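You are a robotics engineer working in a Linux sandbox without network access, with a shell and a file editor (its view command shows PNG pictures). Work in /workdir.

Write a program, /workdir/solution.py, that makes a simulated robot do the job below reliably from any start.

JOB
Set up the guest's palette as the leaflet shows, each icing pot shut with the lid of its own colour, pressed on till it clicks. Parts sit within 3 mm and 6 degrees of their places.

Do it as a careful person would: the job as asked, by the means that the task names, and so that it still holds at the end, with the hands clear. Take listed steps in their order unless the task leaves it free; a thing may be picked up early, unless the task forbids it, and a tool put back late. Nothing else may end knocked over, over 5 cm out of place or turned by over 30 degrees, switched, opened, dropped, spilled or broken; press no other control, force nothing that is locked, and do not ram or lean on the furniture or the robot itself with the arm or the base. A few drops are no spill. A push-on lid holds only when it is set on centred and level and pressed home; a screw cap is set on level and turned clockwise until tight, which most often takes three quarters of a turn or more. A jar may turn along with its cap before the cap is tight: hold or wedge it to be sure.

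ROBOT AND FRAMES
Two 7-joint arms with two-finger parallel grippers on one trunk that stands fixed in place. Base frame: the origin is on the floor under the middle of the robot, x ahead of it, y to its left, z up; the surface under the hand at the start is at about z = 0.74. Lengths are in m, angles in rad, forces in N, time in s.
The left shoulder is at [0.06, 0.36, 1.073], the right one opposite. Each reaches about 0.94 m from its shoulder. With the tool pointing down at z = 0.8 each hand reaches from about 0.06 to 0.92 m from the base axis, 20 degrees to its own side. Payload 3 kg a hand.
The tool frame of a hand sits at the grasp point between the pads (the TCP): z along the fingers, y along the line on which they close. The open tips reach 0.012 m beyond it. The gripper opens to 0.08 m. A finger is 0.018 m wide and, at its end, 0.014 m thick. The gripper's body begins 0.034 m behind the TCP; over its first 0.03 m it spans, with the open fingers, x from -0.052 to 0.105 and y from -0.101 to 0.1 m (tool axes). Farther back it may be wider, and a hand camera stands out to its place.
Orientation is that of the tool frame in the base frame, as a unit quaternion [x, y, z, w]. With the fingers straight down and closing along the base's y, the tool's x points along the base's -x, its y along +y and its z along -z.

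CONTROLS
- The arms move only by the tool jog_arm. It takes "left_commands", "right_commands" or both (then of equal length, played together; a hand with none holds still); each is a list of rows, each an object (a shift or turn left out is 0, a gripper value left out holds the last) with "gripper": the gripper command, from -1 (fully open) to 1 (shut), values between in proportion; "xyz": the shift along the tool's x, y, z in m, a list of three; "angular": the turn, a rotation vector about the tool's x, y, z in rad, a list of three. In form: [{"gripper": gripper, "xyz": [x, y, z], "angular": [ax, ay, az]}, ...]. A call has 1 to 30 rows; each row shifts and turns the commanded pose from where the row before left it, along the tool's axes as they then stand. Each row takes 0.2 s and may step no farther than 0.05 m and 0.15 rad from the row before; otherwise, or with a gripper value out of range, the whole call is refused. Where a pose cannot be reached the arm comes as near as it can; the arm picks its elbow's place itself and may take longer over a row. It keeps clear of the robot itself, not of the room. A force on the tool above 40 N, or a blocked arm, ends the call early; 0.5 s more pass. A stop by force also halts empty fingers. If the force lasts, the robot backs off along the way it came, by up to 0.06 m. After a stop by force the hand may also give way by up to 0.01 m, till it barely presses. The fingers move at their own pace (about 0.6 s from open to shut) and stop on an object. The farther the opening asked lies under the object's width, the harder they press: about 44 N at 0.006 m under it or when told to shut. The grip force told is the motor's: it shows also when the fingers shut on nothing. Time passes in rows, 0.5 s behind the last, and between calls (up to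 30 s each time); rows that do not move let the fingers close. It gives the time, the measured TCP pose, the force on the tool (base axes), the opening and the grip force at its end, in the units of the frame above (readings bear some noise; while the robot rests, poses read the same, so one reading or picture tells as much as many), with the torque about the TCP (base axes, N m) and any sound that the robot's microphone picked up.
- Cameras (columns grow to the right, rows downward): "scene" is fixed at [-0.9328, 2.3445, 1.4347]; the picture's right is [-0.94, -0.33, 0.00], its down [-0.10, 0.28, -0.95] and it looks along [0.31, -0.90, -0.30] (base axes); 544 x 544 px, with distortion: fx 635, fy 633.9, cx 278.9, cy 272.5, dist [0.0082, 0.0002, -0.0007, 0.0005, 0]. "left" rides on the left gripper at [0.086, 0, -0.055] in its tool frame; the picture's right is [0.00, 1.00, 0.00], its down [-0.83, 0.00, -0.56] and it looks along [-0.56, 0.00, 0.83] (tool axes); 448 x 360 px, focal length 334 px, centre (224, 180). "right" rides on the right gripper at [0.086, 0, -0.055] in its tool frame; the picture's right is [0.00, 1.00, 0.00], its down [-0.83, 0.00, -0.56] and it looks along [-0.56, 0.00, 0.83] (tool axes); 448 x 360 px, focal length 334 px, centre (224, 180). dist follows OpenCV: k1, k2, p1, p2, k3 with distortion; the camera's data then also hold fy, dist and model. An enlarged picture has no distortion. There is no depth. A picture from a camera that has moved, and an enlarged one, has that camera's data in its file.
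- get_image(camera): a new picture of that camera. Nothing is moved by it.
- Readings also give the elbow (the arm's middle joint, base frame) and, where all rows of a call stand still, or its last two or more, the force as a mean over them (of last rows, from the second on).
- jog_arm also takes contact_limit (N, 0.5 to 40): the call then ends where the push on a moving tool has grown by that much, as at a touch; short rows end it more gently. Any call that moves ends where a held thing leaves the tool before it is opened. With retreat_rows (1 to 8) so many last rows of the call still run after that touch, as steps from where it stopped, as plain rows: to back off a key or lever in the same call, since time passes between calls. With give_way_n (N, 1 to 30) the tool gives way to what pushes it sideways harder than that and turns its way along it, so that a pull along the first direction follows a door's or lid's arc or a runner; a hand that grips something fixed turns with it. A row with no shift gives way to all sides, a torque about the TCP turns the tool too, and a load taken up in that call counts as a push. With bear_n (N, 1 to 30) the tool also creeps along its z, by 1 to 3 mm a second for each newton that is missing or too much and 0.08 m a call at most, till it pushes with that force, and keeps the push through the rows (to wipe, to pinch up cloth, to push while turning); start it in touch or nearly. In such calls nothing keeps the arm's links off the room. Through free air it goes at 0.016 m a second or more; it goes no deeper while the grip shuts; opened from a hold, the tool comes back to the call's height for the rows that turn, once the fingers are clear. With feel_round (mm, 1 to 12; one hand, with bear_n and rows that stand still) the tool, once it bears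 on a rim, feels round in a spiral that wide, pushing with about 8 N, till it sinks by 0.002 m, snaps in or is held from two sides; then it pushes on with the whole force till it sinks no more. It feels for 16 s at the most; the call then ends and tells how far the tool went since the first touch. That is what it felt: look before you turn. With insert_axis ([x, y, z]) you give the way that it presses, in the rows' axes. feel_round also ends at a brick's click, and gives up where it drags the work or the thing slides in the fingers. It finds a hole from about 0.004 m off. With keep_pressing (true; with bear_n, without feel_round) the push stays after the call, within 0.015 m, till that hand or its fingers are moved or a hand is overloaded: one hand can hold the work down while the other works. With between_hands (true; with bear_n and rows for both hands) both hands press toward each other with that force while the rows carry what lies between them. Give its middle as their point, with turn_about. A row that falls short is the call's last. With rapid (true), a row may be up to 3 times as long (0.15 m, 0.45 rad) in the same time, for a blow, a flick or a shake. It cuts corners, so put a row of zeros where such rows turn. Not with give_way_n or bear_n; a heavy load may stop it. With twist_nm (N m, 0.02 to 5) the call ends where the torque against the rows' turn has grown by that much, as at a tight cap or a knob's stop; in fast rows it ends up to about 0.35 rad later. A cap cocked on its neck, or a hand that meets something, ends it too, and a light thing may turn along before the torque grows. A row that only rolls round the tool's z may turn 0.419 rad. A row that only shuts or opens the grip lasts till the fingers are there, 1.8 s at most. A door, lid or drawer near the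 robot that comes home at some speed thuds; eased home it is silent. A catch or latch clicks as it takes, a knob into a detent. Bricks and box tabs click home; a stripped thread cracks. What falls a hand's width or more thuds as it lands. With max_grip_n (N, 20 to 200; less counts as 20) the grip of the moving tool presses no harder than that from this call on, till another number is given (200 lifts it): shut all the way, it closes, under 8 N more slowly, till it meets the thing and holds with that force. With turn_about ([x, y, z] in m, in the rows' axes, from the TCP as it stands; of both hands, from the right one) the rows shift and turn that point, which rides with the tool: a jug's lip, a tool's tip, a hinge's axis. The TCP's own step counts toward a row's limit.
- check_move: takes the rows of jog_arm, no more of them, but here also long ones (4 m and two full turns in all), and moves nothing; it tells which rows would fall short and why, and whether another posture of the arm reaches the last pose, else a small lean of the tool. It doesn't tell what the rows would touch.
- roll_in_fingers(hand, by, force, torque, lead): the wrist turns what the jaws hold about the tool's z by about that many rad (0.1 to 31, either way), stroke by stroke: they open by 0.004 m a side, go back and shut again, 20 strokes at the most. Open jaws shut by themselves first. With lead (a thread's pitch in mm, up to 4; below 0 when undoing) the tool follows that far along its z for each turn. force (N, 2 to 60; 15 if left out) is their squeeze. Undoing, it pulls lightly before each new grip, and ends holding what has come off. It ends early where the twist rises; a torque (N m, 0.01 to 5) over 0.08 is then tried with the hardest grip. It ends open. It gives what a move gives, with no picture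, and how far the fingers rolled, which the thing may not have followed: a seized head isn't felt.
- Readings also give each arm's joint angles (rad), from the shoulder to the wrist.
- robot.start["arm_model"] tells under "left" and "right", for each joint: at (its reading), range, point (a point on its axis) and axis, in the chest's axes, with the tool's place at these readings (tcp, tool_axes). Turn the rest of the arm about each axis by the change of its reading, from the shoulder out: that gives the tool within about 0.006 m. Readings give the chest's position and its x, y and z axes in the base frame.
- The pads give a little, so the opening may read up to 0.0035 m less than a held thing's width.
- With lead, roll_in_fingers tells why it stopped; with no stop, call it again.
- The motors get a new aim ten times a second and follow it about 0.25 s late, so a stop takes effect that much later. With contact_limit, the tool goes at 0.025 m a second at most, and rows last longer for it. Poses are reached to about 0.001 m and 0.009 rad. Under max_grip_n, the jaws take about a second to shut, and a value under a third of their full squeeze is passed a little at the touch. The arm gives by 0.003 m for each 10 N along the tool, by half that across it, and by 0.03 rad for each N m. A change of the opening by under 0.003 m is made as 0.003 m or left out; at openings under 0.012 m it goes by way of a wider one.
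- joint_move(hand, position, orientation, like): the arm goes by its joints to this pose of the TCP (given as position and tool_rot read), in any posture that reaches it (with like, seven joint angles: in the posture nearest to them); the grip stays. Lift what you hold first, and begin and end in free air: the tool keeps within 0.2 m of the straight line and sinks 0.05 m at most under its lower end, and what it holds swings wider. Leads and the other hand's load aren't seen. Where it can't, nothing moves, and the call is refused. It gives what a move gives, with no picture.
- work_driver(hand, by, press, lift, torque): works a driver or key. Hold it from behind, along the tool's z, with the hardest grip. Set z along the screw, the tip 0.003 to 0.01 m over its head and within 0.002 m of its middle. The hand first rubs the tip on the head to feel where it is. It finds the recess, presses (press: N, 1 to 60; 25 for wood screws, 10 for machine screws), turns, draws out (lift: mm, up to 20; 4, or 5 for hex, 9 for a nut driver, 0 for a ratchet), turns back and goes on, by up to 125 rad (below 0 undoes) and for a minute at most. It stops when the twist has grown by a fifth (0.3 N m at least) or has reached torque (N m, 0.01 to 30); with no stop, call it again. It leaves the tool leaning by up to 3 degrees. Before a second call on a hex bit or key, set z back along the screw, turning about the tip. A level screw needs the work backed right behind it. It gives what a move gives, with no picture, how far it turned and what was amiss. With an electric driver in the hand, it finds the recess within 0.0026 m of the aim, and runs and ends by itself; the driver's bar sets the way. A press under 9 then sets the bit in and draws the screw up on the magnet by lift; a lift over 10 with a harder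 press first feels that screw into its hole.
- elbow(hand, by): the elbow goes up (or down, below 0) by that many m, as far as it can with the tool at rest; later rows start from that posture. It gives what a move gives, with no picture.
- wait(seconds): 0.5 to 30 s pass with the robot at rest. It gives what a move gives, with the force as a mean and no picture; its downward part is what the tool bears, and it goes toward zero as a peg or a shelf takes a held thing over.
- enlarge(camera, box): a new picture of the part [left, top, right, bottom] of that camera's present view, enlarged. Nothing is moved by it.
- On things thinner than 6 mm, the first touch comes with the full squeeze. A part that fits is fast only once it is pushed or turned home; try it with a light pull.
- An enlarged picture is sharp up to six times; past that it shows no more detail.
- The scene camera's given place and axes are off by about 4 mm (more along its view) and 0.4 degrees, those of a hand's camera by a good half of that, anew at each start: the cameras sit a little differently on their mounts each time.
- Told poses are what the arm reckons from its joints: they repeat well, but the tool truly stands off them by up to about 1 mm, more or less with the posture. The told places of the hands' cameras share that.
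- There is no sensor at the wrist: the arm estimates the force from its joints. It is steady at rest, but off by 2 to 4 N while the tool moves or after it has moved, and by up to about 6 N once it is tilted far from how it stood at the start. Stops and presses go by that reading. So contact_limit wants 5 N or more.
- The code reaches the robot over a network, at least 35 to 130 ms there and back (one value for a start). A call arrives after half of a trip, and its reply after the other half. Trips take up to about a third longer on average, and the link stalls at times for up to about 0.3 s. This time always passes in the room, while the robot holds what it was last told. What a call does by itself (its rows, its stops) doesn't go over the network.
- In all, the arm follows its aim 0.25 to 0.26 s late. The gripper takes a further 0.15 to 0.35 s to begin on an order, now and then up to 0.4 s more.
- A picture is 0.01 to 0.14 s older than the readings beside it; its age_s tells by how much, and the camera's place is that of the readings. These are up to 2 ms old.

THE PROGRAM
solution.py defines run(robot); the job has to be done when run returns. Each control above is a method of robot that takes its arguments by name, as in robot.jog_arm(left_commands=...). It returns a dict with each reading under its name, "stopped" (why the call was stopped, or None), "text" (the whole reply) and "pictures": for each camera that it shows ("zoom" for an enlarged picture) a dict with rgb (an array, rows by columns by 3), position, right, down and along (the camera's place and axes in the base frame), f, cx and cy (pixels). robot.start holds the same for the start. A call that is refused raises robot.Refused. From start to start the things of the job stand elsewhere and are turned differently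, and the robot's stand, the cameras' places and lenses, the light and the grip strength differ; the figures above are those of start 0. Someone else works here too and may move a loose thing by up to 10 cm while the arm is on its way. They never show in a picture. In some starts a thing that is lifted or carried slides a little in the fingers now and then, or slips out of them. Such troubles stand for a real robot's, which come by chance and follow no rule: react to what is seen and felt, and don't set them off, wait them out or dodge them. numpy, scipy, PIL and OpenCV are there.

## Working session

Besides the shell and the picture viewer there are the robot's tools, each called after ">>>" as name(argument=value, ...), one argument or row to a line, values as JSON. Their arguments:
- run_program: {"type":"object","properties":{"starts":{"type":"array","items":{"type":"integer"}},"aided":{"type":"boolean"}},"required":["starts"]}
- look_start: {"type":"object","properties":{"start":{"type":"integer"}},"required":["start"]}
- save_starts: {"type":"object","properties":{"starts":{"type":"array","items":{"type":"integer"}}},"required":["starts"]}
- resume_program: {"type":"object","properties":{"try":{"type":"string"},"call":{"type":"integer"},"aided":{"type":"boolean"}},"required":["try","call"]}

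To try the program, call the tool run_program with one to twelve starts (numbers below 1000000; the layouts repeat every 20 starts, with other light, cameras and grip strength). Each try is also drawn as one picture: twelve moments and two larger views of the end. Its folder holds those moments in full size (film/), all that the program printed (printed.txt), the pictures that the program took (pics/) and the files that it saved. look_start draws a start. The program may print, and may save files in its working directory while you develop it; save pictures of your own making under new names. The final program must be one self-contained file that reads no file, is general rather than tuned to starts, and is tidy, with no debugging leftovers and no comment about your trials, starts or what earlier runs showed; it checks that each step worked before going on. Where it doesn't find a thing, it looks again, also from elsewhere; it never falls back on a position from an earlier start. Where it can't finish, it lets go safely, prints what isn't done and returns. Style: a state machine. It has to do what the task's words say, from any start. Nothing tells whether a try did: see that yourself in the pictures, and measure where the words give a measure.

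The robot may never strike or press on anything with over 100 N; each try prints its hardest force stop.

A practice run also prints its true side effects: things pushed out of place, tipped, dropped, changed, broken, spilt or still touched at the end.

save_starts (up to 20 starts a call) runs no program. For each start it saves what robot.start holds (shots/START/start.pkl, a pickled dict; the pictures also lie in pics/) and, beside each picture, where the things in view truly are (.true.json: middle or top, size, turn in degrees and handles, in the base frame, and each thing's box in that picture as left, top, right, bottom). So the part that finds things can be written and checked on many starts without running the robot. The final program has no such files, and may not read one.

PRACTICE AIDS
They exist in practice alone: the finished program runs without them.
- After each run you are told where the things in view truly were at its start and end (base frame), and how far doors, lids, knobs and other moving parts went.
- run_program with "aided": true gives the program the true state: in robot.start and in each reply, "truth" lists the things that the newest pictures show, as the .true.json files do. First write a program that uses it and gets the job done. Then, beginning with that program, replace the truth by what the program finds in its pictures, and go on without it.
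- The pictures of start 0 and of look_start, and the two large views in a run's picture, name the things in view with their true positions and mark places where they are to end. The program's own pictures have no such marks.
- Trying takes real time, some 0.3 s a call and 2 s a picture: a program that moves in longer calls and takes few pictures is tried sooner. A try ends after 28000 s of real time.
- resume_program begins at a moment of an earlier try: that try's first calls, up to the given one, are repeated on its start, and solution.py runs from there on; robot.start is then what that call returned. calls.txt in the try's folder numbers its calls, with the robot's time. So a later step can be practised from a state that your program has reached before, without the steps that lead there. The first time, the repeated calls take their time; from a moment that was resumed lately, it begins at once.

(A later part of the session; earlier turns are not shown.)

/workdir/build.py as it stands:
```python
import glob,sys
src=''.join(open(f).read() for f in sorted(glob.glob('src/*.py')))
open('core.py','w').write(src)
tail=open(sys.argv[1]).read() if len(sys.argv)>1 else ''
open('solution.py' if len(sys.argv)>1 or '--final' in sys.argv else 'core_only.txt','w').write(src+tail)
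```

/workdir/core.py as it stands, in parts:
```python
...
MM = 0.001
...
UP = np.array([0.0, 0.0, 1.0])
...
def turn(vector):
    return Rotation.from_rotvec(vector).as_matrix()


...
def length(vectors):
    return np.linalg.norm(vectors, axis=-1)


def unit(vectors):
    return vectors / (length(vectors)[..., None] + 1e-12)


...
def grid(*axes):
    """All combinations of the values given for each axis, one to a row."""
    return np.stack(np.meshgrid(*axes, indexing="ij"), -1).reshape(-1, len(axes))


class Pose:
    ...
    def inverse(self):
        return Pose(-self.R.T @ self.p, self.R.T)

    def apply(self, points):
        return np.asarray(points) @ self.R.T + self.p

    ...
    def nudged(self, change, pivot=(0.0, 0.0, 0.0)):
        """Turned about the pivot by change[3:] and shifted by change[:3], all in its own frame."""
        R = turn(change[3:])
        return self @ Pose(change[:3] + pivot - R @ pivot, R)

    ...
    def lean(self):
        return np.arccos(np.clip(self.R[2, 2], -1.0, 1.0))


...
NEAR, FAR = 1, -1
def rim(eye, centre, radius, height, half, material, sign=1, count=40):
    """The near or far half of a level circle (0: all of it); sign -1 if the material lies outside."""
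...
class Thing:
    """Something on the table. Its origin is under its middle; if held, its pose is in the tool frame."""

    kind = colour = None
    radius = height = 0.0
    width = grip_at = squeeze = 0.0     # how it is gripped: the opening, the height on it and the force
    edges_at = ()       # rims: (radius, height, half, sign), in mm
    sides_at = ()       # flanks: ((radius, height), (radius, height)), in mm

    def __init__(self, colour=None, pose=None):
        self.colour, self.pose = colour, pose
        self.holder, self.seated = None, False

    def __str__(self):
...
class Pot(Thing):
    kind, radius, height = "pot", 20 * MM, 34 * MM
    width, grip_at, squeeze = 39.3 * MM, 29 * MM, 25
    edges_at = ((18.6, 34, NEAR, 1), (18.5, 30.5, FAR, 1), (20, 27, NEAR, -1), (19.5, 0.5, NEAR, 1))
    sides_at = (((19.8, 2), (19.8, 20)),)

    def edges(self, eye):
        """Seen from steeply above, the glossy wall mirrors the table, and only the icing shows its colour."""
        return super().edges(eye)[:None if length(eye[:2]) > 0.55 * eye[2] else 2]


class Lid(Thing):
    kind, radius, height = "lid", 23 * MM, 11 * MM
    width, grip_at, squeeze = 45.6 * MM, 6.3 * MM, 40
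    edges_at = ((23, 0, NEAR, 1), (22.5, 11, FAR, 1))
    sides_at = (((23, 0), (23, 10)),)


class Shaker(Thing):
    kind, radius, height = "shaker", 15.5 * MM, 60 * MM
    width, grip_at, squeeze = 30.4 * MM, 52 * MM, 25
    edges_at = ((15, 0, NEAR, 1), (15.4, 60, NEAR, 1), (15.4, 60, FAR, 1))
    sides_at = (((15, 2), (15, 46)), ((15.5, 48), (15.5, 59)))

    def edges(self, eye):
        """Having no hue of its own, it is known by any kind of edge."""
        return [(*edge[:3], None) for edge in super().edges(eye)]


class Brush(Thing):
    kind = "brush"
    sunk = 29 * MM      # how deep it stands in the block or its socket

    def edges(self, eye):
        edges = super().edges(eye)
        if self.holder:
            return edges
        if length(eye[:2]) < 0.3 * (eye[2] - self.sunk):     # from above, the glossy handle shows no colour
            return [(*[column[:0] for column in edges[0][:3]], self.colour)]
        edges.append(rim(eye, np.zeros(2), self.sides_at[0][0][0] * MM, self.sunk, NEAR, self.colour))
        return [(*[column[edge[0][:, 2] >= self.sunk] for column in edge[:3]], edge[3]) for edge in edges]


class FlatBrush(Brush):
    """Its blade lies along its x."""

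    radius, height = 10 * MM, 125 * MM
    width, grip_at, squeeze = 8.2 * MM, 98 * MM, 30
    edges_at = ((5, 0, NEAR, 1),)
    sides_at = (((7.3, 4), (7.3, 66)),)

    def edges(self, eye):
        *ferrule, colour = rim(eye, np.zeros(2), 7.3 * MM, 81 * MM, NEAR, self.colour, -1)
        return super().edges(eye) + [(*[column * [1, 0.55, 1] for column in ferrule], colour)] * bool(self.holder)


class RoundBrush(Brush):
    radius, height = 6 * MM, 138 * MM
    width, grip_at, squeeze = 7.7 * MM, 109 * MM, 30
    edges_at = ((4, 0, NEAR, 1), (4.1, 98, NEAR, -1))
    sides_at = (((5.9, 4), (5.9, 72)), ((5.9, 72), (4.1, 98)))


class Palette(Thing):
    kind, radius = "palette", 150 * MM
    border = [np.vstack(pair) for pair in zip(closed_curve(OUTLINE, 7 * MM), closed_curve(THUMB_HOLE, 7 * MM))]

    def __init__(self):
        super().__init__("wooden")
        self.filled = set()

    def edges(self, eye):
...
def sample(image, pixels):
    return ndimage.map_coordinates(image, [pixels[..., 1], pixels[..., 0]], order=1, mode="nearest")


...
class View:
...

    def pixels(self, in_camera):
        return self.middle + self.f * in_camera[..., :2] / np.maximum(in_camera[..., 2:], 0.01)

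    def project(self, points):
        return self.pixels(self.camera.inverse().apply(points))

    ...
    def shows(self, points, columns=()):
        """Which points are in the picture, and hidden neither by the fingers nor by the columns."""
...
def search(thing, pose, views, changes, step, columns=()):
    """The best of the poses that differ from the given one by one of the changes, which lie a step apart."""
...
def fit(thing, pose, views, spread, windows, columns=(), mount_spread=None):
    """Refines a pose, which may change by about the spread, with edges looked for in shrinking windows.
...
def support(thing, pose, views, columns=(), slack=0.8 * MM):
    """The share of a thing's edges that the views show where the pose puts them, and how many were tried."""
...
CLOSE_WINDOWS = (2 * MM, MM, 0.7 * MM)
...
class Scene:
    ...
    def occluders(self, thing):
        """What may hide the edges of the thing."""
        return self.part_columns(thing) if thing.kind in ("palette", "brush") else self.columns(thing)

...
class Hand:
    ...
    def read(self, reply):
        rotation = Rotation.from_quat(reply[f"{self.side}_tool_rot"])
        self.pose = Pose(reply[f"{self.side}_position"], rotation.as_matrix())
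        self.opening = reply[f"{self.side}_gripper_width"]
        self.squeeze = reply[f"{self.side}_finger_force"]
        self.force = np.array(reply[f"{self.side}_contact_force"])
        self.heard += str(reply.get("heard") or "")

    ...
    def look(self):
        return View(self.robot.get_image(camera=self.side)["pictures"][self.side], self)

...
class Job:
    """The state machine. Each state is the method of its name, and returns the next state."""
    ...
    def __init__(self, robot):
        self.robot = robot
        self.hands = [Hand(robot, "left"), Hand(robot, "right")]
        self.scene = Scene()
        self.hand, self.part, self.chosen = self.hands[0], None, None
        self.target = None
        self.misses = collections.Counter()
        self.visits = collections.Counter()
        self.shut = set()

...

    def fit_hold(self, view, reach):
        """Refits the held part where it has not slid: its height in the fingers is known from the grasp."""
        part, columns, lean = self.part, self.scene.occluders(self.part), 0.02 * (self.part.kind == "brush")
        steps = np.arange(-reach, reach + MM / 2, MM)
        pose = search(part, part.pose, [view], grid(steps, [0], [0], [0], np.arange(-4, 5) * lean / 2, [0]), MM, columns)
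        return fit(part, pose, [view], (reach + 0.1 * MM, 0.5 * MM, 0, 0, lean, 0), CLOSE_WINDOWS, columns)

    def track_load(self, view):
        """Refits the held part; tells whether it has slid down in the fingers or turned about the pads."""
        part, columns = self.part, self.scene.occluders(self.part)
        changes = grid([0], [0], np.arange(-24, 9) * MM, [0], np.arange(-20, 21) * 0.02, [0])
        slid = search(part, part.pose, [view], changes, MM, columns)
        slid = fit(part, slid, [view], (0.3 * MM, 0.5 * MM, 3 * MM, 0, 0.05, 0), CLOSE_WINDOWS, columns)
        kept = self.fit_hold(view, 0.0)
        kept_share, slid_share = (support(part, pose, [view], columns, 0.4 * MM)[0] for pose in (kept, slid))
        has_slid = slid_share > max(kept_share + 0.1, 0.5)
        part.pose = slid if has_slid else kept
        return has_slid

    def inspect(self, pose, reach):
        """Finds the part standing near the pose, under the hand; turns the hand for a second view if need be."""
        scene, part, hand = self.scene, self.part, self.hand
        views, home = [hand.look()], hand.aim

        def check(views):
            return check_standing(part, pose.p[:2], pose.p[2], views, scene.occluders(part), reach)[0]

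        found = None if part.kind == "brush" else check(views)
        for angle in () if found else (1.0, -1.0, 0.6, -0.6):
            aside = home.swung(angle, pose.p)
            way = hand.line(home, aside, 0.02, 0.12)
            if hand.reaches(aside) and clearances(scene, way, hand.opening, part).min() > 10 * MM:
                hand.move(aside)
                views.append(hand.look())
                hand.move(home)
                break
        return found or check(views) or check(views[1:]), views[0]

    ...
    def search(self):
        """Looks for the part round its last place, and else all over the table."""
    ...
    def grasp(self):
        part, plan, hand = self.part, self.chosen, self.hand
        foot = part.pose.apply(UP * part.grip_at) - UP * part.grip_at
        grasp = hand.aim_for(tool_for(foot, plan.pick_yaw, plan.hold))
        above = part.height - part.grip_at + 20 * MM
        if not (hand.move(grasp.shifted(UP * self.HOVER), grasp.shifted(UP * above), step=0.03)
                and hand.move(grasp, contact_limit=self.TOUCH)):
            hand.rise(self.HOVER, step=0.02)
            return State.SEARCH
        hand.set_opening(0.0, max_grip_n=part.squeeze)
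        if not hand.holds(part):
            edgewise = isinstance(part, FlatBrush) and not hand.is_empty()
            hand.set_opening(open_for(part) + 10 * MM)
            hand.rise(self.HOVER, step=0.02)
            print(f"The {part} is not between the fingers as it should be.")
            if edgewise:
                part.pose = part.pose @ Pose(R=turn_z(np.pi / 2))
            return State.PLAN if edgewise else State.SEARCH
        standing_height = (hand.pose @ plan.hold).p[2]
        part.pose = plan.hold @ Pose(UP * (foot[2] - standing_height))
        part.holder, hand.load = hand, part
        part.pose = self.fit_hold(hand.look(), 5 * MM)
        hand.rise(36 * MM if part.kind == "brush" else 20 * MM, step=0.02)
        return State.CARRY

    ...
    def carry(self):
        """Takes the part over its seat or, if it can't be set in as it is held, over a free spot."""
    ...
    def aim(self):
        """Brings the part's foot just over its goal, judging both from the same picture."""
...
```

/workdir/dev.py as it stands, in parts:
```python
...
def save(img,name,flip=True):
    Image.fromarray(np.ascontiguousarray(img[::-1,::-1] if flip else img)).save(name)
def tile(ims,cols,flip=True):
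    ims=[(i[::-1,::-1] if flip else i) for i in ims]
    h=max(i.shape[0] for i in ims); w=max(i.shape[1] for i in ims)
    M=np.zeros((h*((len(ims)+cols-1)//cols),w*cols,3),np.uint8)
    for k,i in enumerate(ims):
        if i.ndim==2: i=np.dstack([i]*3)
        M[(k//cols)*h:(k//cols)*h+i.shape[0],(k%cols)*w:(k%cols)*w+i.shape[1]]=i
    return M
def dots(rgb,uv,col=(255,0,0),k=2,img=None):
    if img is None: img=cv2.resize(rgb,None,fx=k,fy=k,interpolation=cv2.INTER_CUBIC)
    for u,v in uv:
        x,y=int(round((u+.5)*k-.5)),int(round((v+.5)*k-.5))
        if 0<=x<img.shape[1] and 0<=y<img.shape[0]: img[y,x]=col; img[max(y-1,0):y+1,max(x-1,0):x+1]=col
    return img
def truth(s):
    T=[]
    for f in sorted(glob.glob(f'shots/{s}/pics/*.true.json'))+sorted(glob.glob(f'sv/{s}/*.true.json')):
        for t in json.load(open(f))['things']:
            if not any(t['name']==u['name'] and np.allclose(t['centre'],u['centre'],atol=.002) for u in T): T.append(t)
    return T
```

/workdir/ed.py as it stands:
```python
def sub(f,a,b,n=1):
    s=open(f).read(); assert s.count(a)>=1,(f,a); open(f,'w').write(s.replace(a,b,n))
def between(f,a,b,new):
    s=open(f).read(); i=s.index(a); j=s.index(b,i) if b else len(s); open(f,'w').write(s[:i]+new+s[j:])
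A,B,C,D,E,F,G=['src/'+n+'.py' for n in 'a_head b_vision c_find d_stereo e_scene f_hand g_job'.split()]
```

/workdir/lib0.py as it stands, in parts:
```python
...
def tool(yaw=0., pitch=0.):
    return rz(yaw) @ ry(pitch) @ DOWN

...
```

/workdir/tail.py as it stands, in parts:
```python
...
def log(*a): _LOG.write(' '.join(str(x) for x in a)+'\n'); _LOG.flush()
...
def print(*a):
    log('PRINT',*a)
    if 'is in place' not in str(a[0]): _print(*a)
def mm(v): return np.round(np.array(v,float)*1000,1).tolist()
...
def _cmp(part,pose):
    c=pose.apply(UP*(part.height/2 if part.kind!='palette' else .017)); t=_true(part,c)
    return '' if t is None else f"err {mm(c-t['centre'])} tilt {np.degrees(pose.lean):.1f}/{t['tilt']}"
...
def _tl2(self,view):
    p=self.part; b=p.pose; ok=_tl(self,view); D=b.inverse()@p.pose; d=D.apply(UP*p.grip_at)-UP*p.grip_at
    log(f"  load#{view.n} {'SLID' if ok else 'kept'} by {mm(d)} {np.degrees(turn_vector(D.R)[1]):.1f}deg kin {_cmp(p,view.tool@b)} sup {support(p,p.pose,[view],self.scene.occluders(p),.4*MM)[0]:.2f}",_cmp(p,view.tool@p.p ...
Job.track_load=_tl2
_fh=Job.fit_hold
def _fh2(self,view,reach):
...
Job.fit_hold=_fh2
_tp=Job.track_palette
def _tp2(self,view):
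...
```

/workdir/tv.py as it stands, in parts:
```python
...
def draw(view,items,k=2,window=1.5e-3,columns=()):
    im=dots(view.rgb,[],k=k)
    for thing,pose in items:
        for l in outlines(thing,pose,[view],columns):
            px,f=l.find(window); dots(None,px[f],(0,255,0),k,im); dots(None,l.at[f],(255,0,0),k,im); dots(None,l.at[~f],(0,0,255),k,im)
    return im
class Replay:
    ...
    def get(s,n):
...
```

```bash
cd /workdir && python - <<'X'
from ed import *
sub(B,'''    def pixels(self, in_camera):''','''    def grain(self, blur):
        """The direction of the edges at each pixel as a doubled angle, whichever side is the brighter."""
        channels = np.dstack([np.log(self.light + 5), self.tint.real / 100, self.tint.imag / 100])
        down, right = np.gradient(cv2.GaussianBlur(channels, (0, 0), 0.8), axis=(0, 1))
        grain = ((right + 1j * down) ** 2).sum(2) / ((right ** 2 + down ** 2).sum(2) + 0.025 ** 2)
        return ndimage.gaussian_filter(grain, blur)

    def pixels(self, in_camera):''')
open(B,'a').write('''class Likeness:
    """How a part looked in the fingers when it was gripped, to tell later how it has slid."""

    def __init__(self, part, view, columns):
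        self.view, self.hold, self.pivot = view, part.pose, UP * part.grip_at
        camera, margin = part.pose.inverse() @ view.hand.mount, 0.7 * MM
        pixels = grid(np.arange(0, view.size[0], 2), np.arange(0, view.size[1], 1))
        pixels = pixels[np.abs(view.grain(0.7))[pixels[:, 1], pixels[:, 0]] > 0.2]
        rays = np.c_[(pixels - view.middle) / view.f, np.ones(len(pixels))] @ camera.R.T
        flat = np.sum(rays[:, :2] ** 2, 1)
        nearest = -rays[:, :2] @ camera.p[:2] / flat
        room = ((part.girth + margin) ** 2 - length(camera.p[:2] + nearest[:, None] * rays[:, :2]) ** 2) / flat
        ends = (np.array([part.sunk - margin, part.height + margin]) - camera.p[2]) / (rays[:, 2:] + 1e-9)
        enter = np.maximum(nearest - np.sqrt(np.abs(room)), ends.min(1))
        points = camera.p + enter[:, None] * rays
        on_part = (room > 0) & (enter < np.minimum(nearest + np.sqrt(np.abs(room)), ends.max(1)))
        seen = on_part & view.shows((view.tool @ part.pose).apply(points), columns)
        every = 1 + seen.sum() // 700
        self.points, self.pixels = points[seen][::every], pixels[seen][::every]

    def match(self, view, changes, blur):
        """For each change of the hold, how well the view agrees with it, up to 1."""
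        points = np.einsum("kij,nj->kni", turn(changes[:, 3:]), self.points - self.pivot) + self.pivot
        pixels = view.pixels((view.hand.mount.inverse() @ self.hold).apply(points + changes[:, None, :3]))
        then, now = sample(self.view.grain(blur), self.pixels), sample(view.grain(blur), pixels)
        now[np.any((pixels < 0) | (pixels > view.size - 1), -1)] = 0
        return (now @ then.conj()).real / (length(now) * length(then) + 1e-6)

    def hold_in(self, view):
        """The part's hold in the view, and how well it matches."""
        changes = grid([0], [0], np.arange(-24, 9) * MM, [0], np.arange(-16, 17) * 0.025, [0])
        best = changes[np.argmax(self.match(view, changes, 2.0))]
        for step, blur in ((MM, 1.5), (0.5 * MM, 1.0), (0.25 * MM, 0.7)):
            steps = np.arange(-3, 4) * step
            changes = best + grid(steps, [0], steps, [0], steps * 15, [0])
            scores = self.match(view, changes, blur) - 0.01 * np.abs(changes[:, 0]) / MM
            best = changes[scores.argmax()]
        kept = self.match(view, np.zeros((1, 6)), 0.7)[0]
        if scores.max() < kept + 0.05:
            return self.hold, kept
        return self.hold.nudged(best, self.pivot), scores.max()


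''')
sub(B,"    radius = height = 0.0\n","    radius = girth = height = 0.0       # girth is the radius of its main body\n    sunk = 0.0                          # how much of it is hidden where it stands at first\n")
sub(B,'kind, radius, height = "pot", 20 * MM, 34 * MM','kind, radius, girth, height = "pot", 20 * MM, 20 * MM, 34 * MM')
sub(B,'kind, radius, height = "lid", 23 * MM, 11 * MM','kind, radius, girth, height = "lid", 23 * MM, 23 * MM, 11 * MM')
sub(B,'kind, radius, height = "shaker", 15.5 * MM, 60 * MM','kind, radius, girth, height = "shaker", 15.5 * MM, 15.2 * MM, 60 * MM')
sub(B,'radius, height = 10 * MM, 125 * MM','radius, girth, height = 10 * MM, 7.3 * MM, 125 * MM')
sub(B,'radius, height = 6 * MM, 138 * MM','radius, girth, height = 6 * MM, 5.9 * MM, 138 * MM')
X
cat > t4.py <<'E'
from tv import *
import re,sys,collections,time
st=collections.defaultdict(list); ims=[]
for run in sys.argv[1:]:
    R=Replay(run); L=open(R.dir+'/log.txt').read()
    for m in re.finditer(r'\] grasp [^\n]*\n[^\n]*carry[^\n]*\n[^\n]*aim[^\n]*\n  load#(\d+)[^\n]*\n(?:[^\n]*\n){1,3}?  load#(\d+)',L):
        v,sc,p=R.get(int(m[1])); v2=R.get(int(m[2]))[0]
        lk=Likeness(p,v,sc.occluders(p)); t=time.time()
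        ch=grid([0],[0],np.arange(-24,9)*MM,[0],np.arange(-16,17)*.025,[0]); s=lk.match(v2,ch,2.); far=(np.abs(ch[:,2])>2.5*MM)|(np.abs(ch[:,4])>.06)
        h,q=lk.hold_in(v2)
        st[p.kind+(p.colour if p.kind=='shaker' else '')].append((len(lk.points),q,s.max(),s[far].max(),h is not lk.hold,time.time()-t))
        if run.endswith('4') and (p.colour in('teal','white','black','red')): ims.append(dots(v.rgb,lk.pixels,k=2)[2*60:,2*120:2*330])
for k,a in st.items(): a=np.array(a); print(k,len(a),'min',a.min(0),'mean',a.mean(0),'max',a.max(0))
save(tile(ims,5),'v/a.png',False)
E
python t4.py 010_start{0,1,4}
```

```text
pot 18 min [614.     0.81   0.9    0.82   0.     0.64] mean [664.11   0.92   0.95   0.88   0.     0.83] max [699.     0.97   0.98   0.92   0.     1.06]
lid 18 min [572.     0.85   0.89   0.82   0.     0.7 ] mean [633.     0.9    0.94   0.86   0.     0.86] max [681.     0.94   0.97   0.88   0.     0.95]
shakerwhite 3 min [630.     0.93   0.94   0.83   0.     0.89] mean [654.33   0.93   0.94   0.83   0.     0.95] max [682.     0.94   0.95   0.83   0.     1.02]
shakerblack 3 min [624.     0.71   0.8    0.77   0.     0.81] mean [651.67   0.77   0.85   0.79   0.     0.84] max [675.     0.83   0.89   0.81   0.     0.86]
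brush 1 min [614.     0.93   0.97   0.96   0.     0.93] mean [614.     0.93   0.97   0.96   0.     0.93] max [614.     0.93   0.97   0.96   0.     0.93]
```

View /workdir/v/a.png

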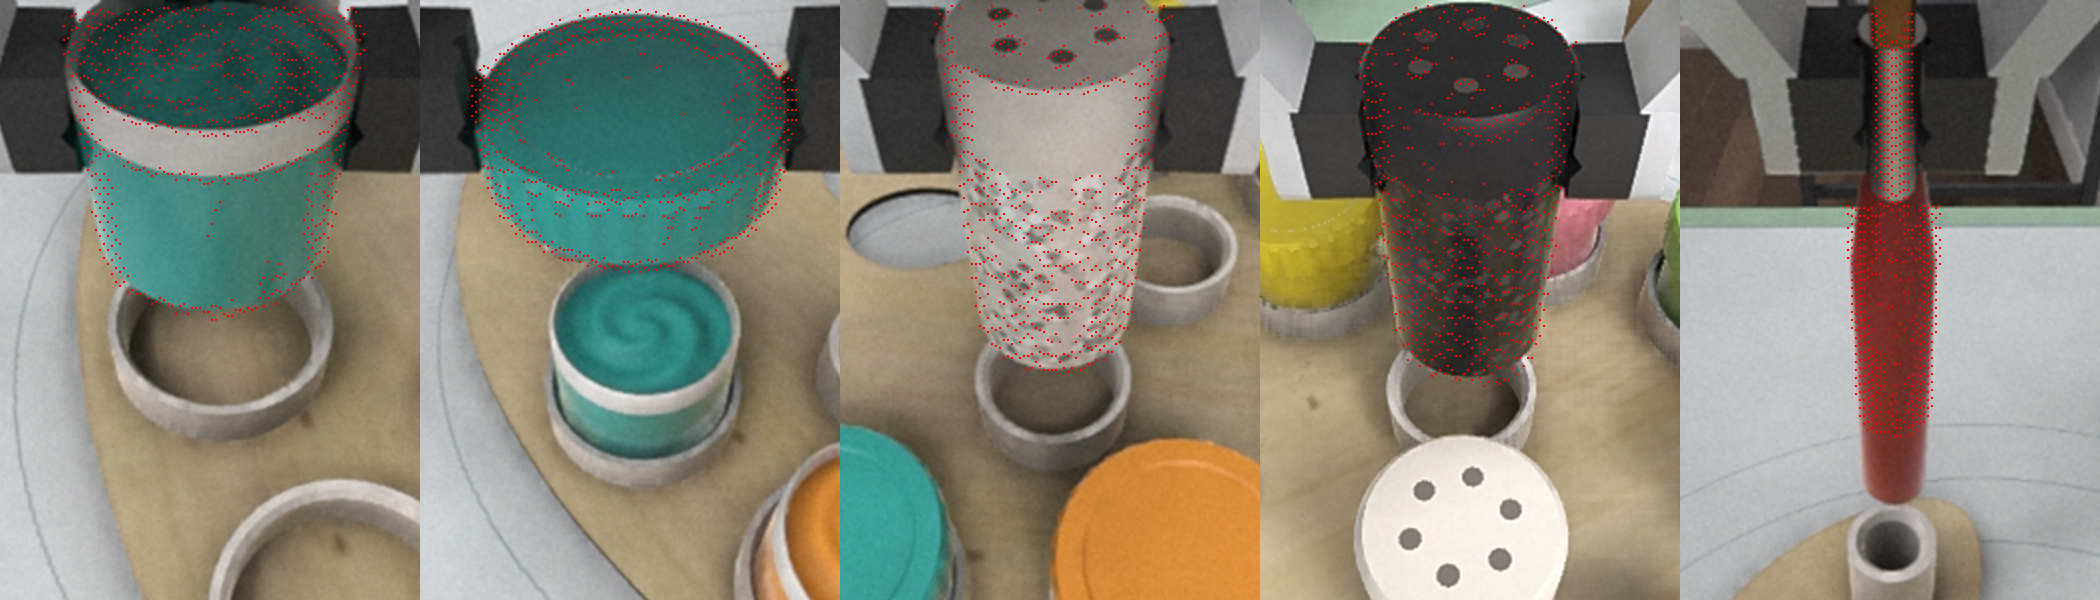

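```bash
cd /workdir && python - <<'X'
from ed import *
between(B,"    def grain(self, blur):","    def pixels(self",'''    def grain(self, blur):
        """How the lightness and the tint change down the picture, evened out, and how strongly in all."""
        channels = np.dstack([np.log(self.light + 5), self.tint.real / 100, self.tint.imag / 100])
        slopes = np.gradient(cv2.GaussianBlur(channels, (0, 0), sigmaX=1.3, sigmaY=0.6), axis=0)
        slopes /= np.hypot(length(slopes), 0.03)[..., None]
        return cv2.GaussianBlur(np.dstack([slopes, 1.5 * length(slopes) ** 2]).astype(np.float32), (0, 0), blur)

''')
between(B,"class Likeness:",None,'''class Likeness:
    """How a part looked in the fingers when it was gripped, to tell later how it has slid."""

    def __init__(self, part, view, columns):
        self.view, self.hold, self.pivot = view, part.pose, UP * part.grip_at
        camera, margin = part.pose.inverse() @ view.hand.mount, 0.7 * MM
        pixels = grid(np.arange(0, view.size[0], round(part.girth / (2.5 * MM))), np.arange(view.size[1]))
        rays = np.c_[(pixels - view.middle) / view.f, np.ones(len(pixels))] @ camera.R.T
        flat = np.sum(rays[:, :2] ** 2, 1)
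        nearest = -rays[:, :2] @ camera.p[:2] / flat
        room = ((part.girth + margin) ** 2 - length(camera.p[:2] + nearest[:, None] * rays[:, :2]) ** 2) / flat
        ends = (np.array([part.sunk - margin, part.height + margin]) - camera.p[2]) / (rays[:, 2:] + 1e-9)
        enter = np.maximum(nearest - np.sqrt(np.abs(room)), ends.min(1))
        points = camera.p + enter[:, None] * rays
        seen = (room > 0) & (enter < np.minimum(nearest + np.sqrt(np.abs(room)), ends.max(1)))
        seen &= (np.abs(points[:, 1]) < 0.85 * part.girth) & view.shows((view.tool @ part.pose).apply(points), columns)
        self.points, self.pixels = points[seen], pixels[seen]

    def match(self, view, changes, blur):
        """For each change of the hold, how well the view agrees with it, up to 1."""
        def described(view, pixels):
            grain = cv2.remap(view.grain(blur), pixels.astype(np.float32), None, cv2.INTER_LINEAR)
            return unit((grain - grain.mean(1, keepdims=True)).reshape(len(pixels), -1))

        points = (self.points - self.pivot) @ turn(-changes[:, 3:]) + self.pivot + changes[:, None, :3]
        pixels = view.pixels((view.hand.mount.inverse() @ self.hold).apply(points))
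        return described(view, pixels) @ described(self.view, self.pixels[None])[0]

    def hold_in(self, view):
        """The part's hold in the view, and how well it matches."""
        changes = grid([0], [0], np.arange(-24, 9) * MM, [0], np.arange(-16, 17) * 0.025, [0])
        best = changes[np.argmax(self.match(view, changes, 2.0))]
        for step, blur in ((MM, 1.5), (0.5 * MM, 1.0), (0.2 * MM, 0.6)):
            steps = np.arange(-3, 4) * step
            changes = best + grid(steps, [0], steps, [0], steps * 15, [0])
            scores = self.match(view, changes, blur) - 0.015 * np.abs(changes[:, 0]) / MM
            best = changes[scores.argmax()]
        kept = self.match(view, np.zeros((1, 6)), 0.6)[0]
        if scores.max() < kept + 0.08:
            return self.hold, kept
        return self.hold.nudged(best, self.pivot), scores.max()


''')
X
python t4.py 010_start{0,1,4}; cat > t1.py <<'E'
from tv import *
R=Replay('010_start4')
v,sc,p=R.get(346)
t=[t for t in v.truth if t['name']=='flat brush'][0] if isinstance(v.truth,list) else [t for t in v.truth['things'] if t['name']=='flat brush'][0]
print(t,(v.tool@p.pose).apply(UP*.0625)*1000,(v.tool@p.pose).lean)
im=draw(v,[(p,p.pose)],k=4,window=3e-3)[4*70:4*360,4*190:4*260]
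for z in range(0,130,10):
    u=v.project((v.tool@p.pose).apply([[-.0073,0,z*MM]]))[0]; cv2.circle(im,(int((u[0]-190+.5)*4),int((u[1]-70+.5)*4)),3,(255,255,0),-1)
save(im,'v/a.png')
E
python t1.py
```

```text
pot 18 min [2250.      0.77    0.89    0.71    0.      0.91] mean [2278.17    0.89    0.93    0.77    0.      1.22] max [2294.      0.97    0.98    0.81    0.      1.79]
lid 18 min [1508.      0.72    0.8     0.61    0.      0.74] mean [1791.33    0.79    0.86    0.67    0.      0.93] max [1894.      0.85    0.9     0.74    0.      1.06]
shakerwhite 3 min [2591.      0.95    0.96    0.71    0.      1.34] mean [2617.      0.95    0.97    0.73    0.      1.4 ] max [2630.      0.96    0.97    0.74    0.      1.44]
shakerblack 3 min [2568.      0.62    0.68    0.62    0.      1.08] mean [2606.      0.73    0.79    0.63    0.      1.34] max [2634.      0.79    0.85    0.64    0.      1.66]
brush 1 min [1989.      0.63    0.85    0.79    0.      1.14] mean [1989.      0.63    0.85    0.79    0.      1.14] max [1989.      0.63    0.85    0.79    0.      1.14]
{'name': 'flat brush', 'centre': [0.435, 0.11, 0.86], 'size': [0.02, 0.015, 0.125], 'yaw': -89.0, 'tilt': 0, 'foot_top_z': [0.798, 0.923]} [434.92 109.86 860.23] 0.003370882916844852
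```

View /workdir/v/a.png

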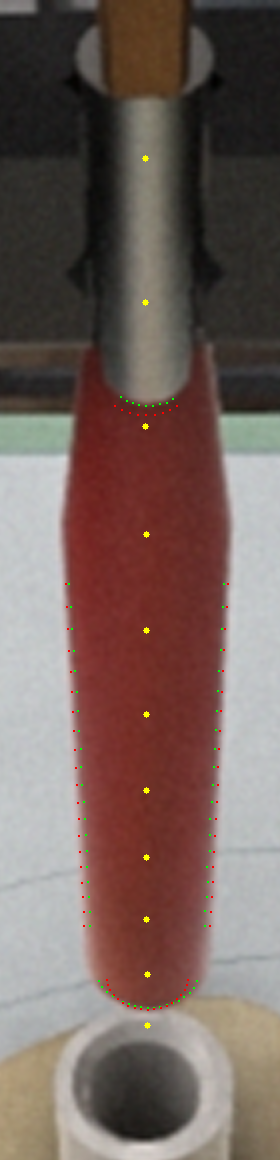

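```bash
cd /workdir && python - <<'X'
from ed import *
between(B,"class Brush(Thing):","class Palette",'''class Brush(Thing):
    kind, sunk = "brush", 29 * MM

    def edges(self, eye):
        """In the fingers, the foot tells its lean. Standing, it shows its handle, but no colour from above."""
        middle, edges = np.zeros(2), super().edges(eye)
        if self.holder:
            return [rim(eye, middle, 0.72 * self.girth, 0.3 * MM, NEAR, self.colour)]
        edges.append(rim(eye, middle, self.girth, self.sunk, NEAR, self.colour))
        lowest = self.sunk if length(eye[:2]) > 0.3 * (eye[2] - self.sunk) else self.height
        return [(*[column[edge[0][:, 2] >= lowest] for column in edge[:3]], edge[3]) for edge in edges]


class FlatBrush(Brush):
    """Its blade lies along its x."""

    radius, girth, height = 10 * MM, 7.3 * MM, 125 * MM
    width, grip_at, squeeze = 8.2 * MM, 98 * MM, 30
    sides_at = (((7.0, 4), (7.0, 66)),)


class RoundBrush(Brush):
    radius, girth, height = 6 * MM, 5.9 * MM, 138 * MM
    width, grip_at, squeeze = 7.7 * MM, 109 * MM, 30
    edges_at = ((4.1, 98, NEAR, -1),)
    sides_at = (((5.6, 4), (5.6, 72)), ((5.6, 72), (4.1, 98)))


''')
between(G,"    def fit_hold(self, view, reach):","    def inspect(",'''    def track_load(self, view):
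        """Finds how the part lies in the fingers by now; tells whether it has slid much."""
        part, before = self.part, self.part.pose
        part.pose, self.agreement = self.likeness.hold_in(view)
        if part.kind == "brush":
            pose = search(part, part.pose, [view], grid([0], [0], [0], [0], np.arange(-15, 16) * 0.01, [0]), MM)
            pose = fit(part, pose, [view], (0, 0, 0, 0.005, 0.02, 0), CLOSE_WINDOWS)
            if support(part, pose, [view])[0] > 0.6:
                part.pose = pose
        return length(part.pose.p - before.p) > 4 * MM or (before.inverse() @ part.pose).lean > 0.06

''')
sub(G,"        part.pose = self.fit_hold(hand.look(), 5 * MM)\n","        self.note_hold(hand.look())\n")
sub(G,"    def track_load(",'''    def note_hold(self, view):
        """Measures how the part, still standing, sits in the shut fingers, and keeps its looks."""
        part, columns = self.part, self.scene.occluders(self.part)
        if part.kind != "brush":
            part.pose = fit(part, part.pose, [view], (MM, 0.5 * MM, 0, 0, 0, 0), (3 * MM, *CLOSE_WINDOWS), columns)
        self.likeness = Likeness(part, view, columns)

    def track_load(''')
sub(G,"self.target = None\n","self.target = self.likeness = None\n")
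T='tail.py'
between(T,"_fh=Job.fit_hold","_tp=Job.track_palette",'''_fh=Job.note_hold
def _fh2(self,view):
    p=self.part; b=p.pose; _fh(self,view); r=p.pose
    D=b.inverse()@r; log(f"  hold#{view.n} by {mm(D.p)} sup %.2f/%d w {self.hand.opening} f {self.hand.squeeze}"%support(p,r,[view],self.scene.occluders(p),.4*MM),_cmp(p,view.tool@r))
Job.note_hold=_fh2
''')
sub(T,"sup {support(p,p.pose,[view],self.scene.occluders(p),.4*MM)[0]:.2f}","agr {self.agreement:.2f}")
X
python build.py tail.py && python -c "import solution"
```

```text
(no output)
```

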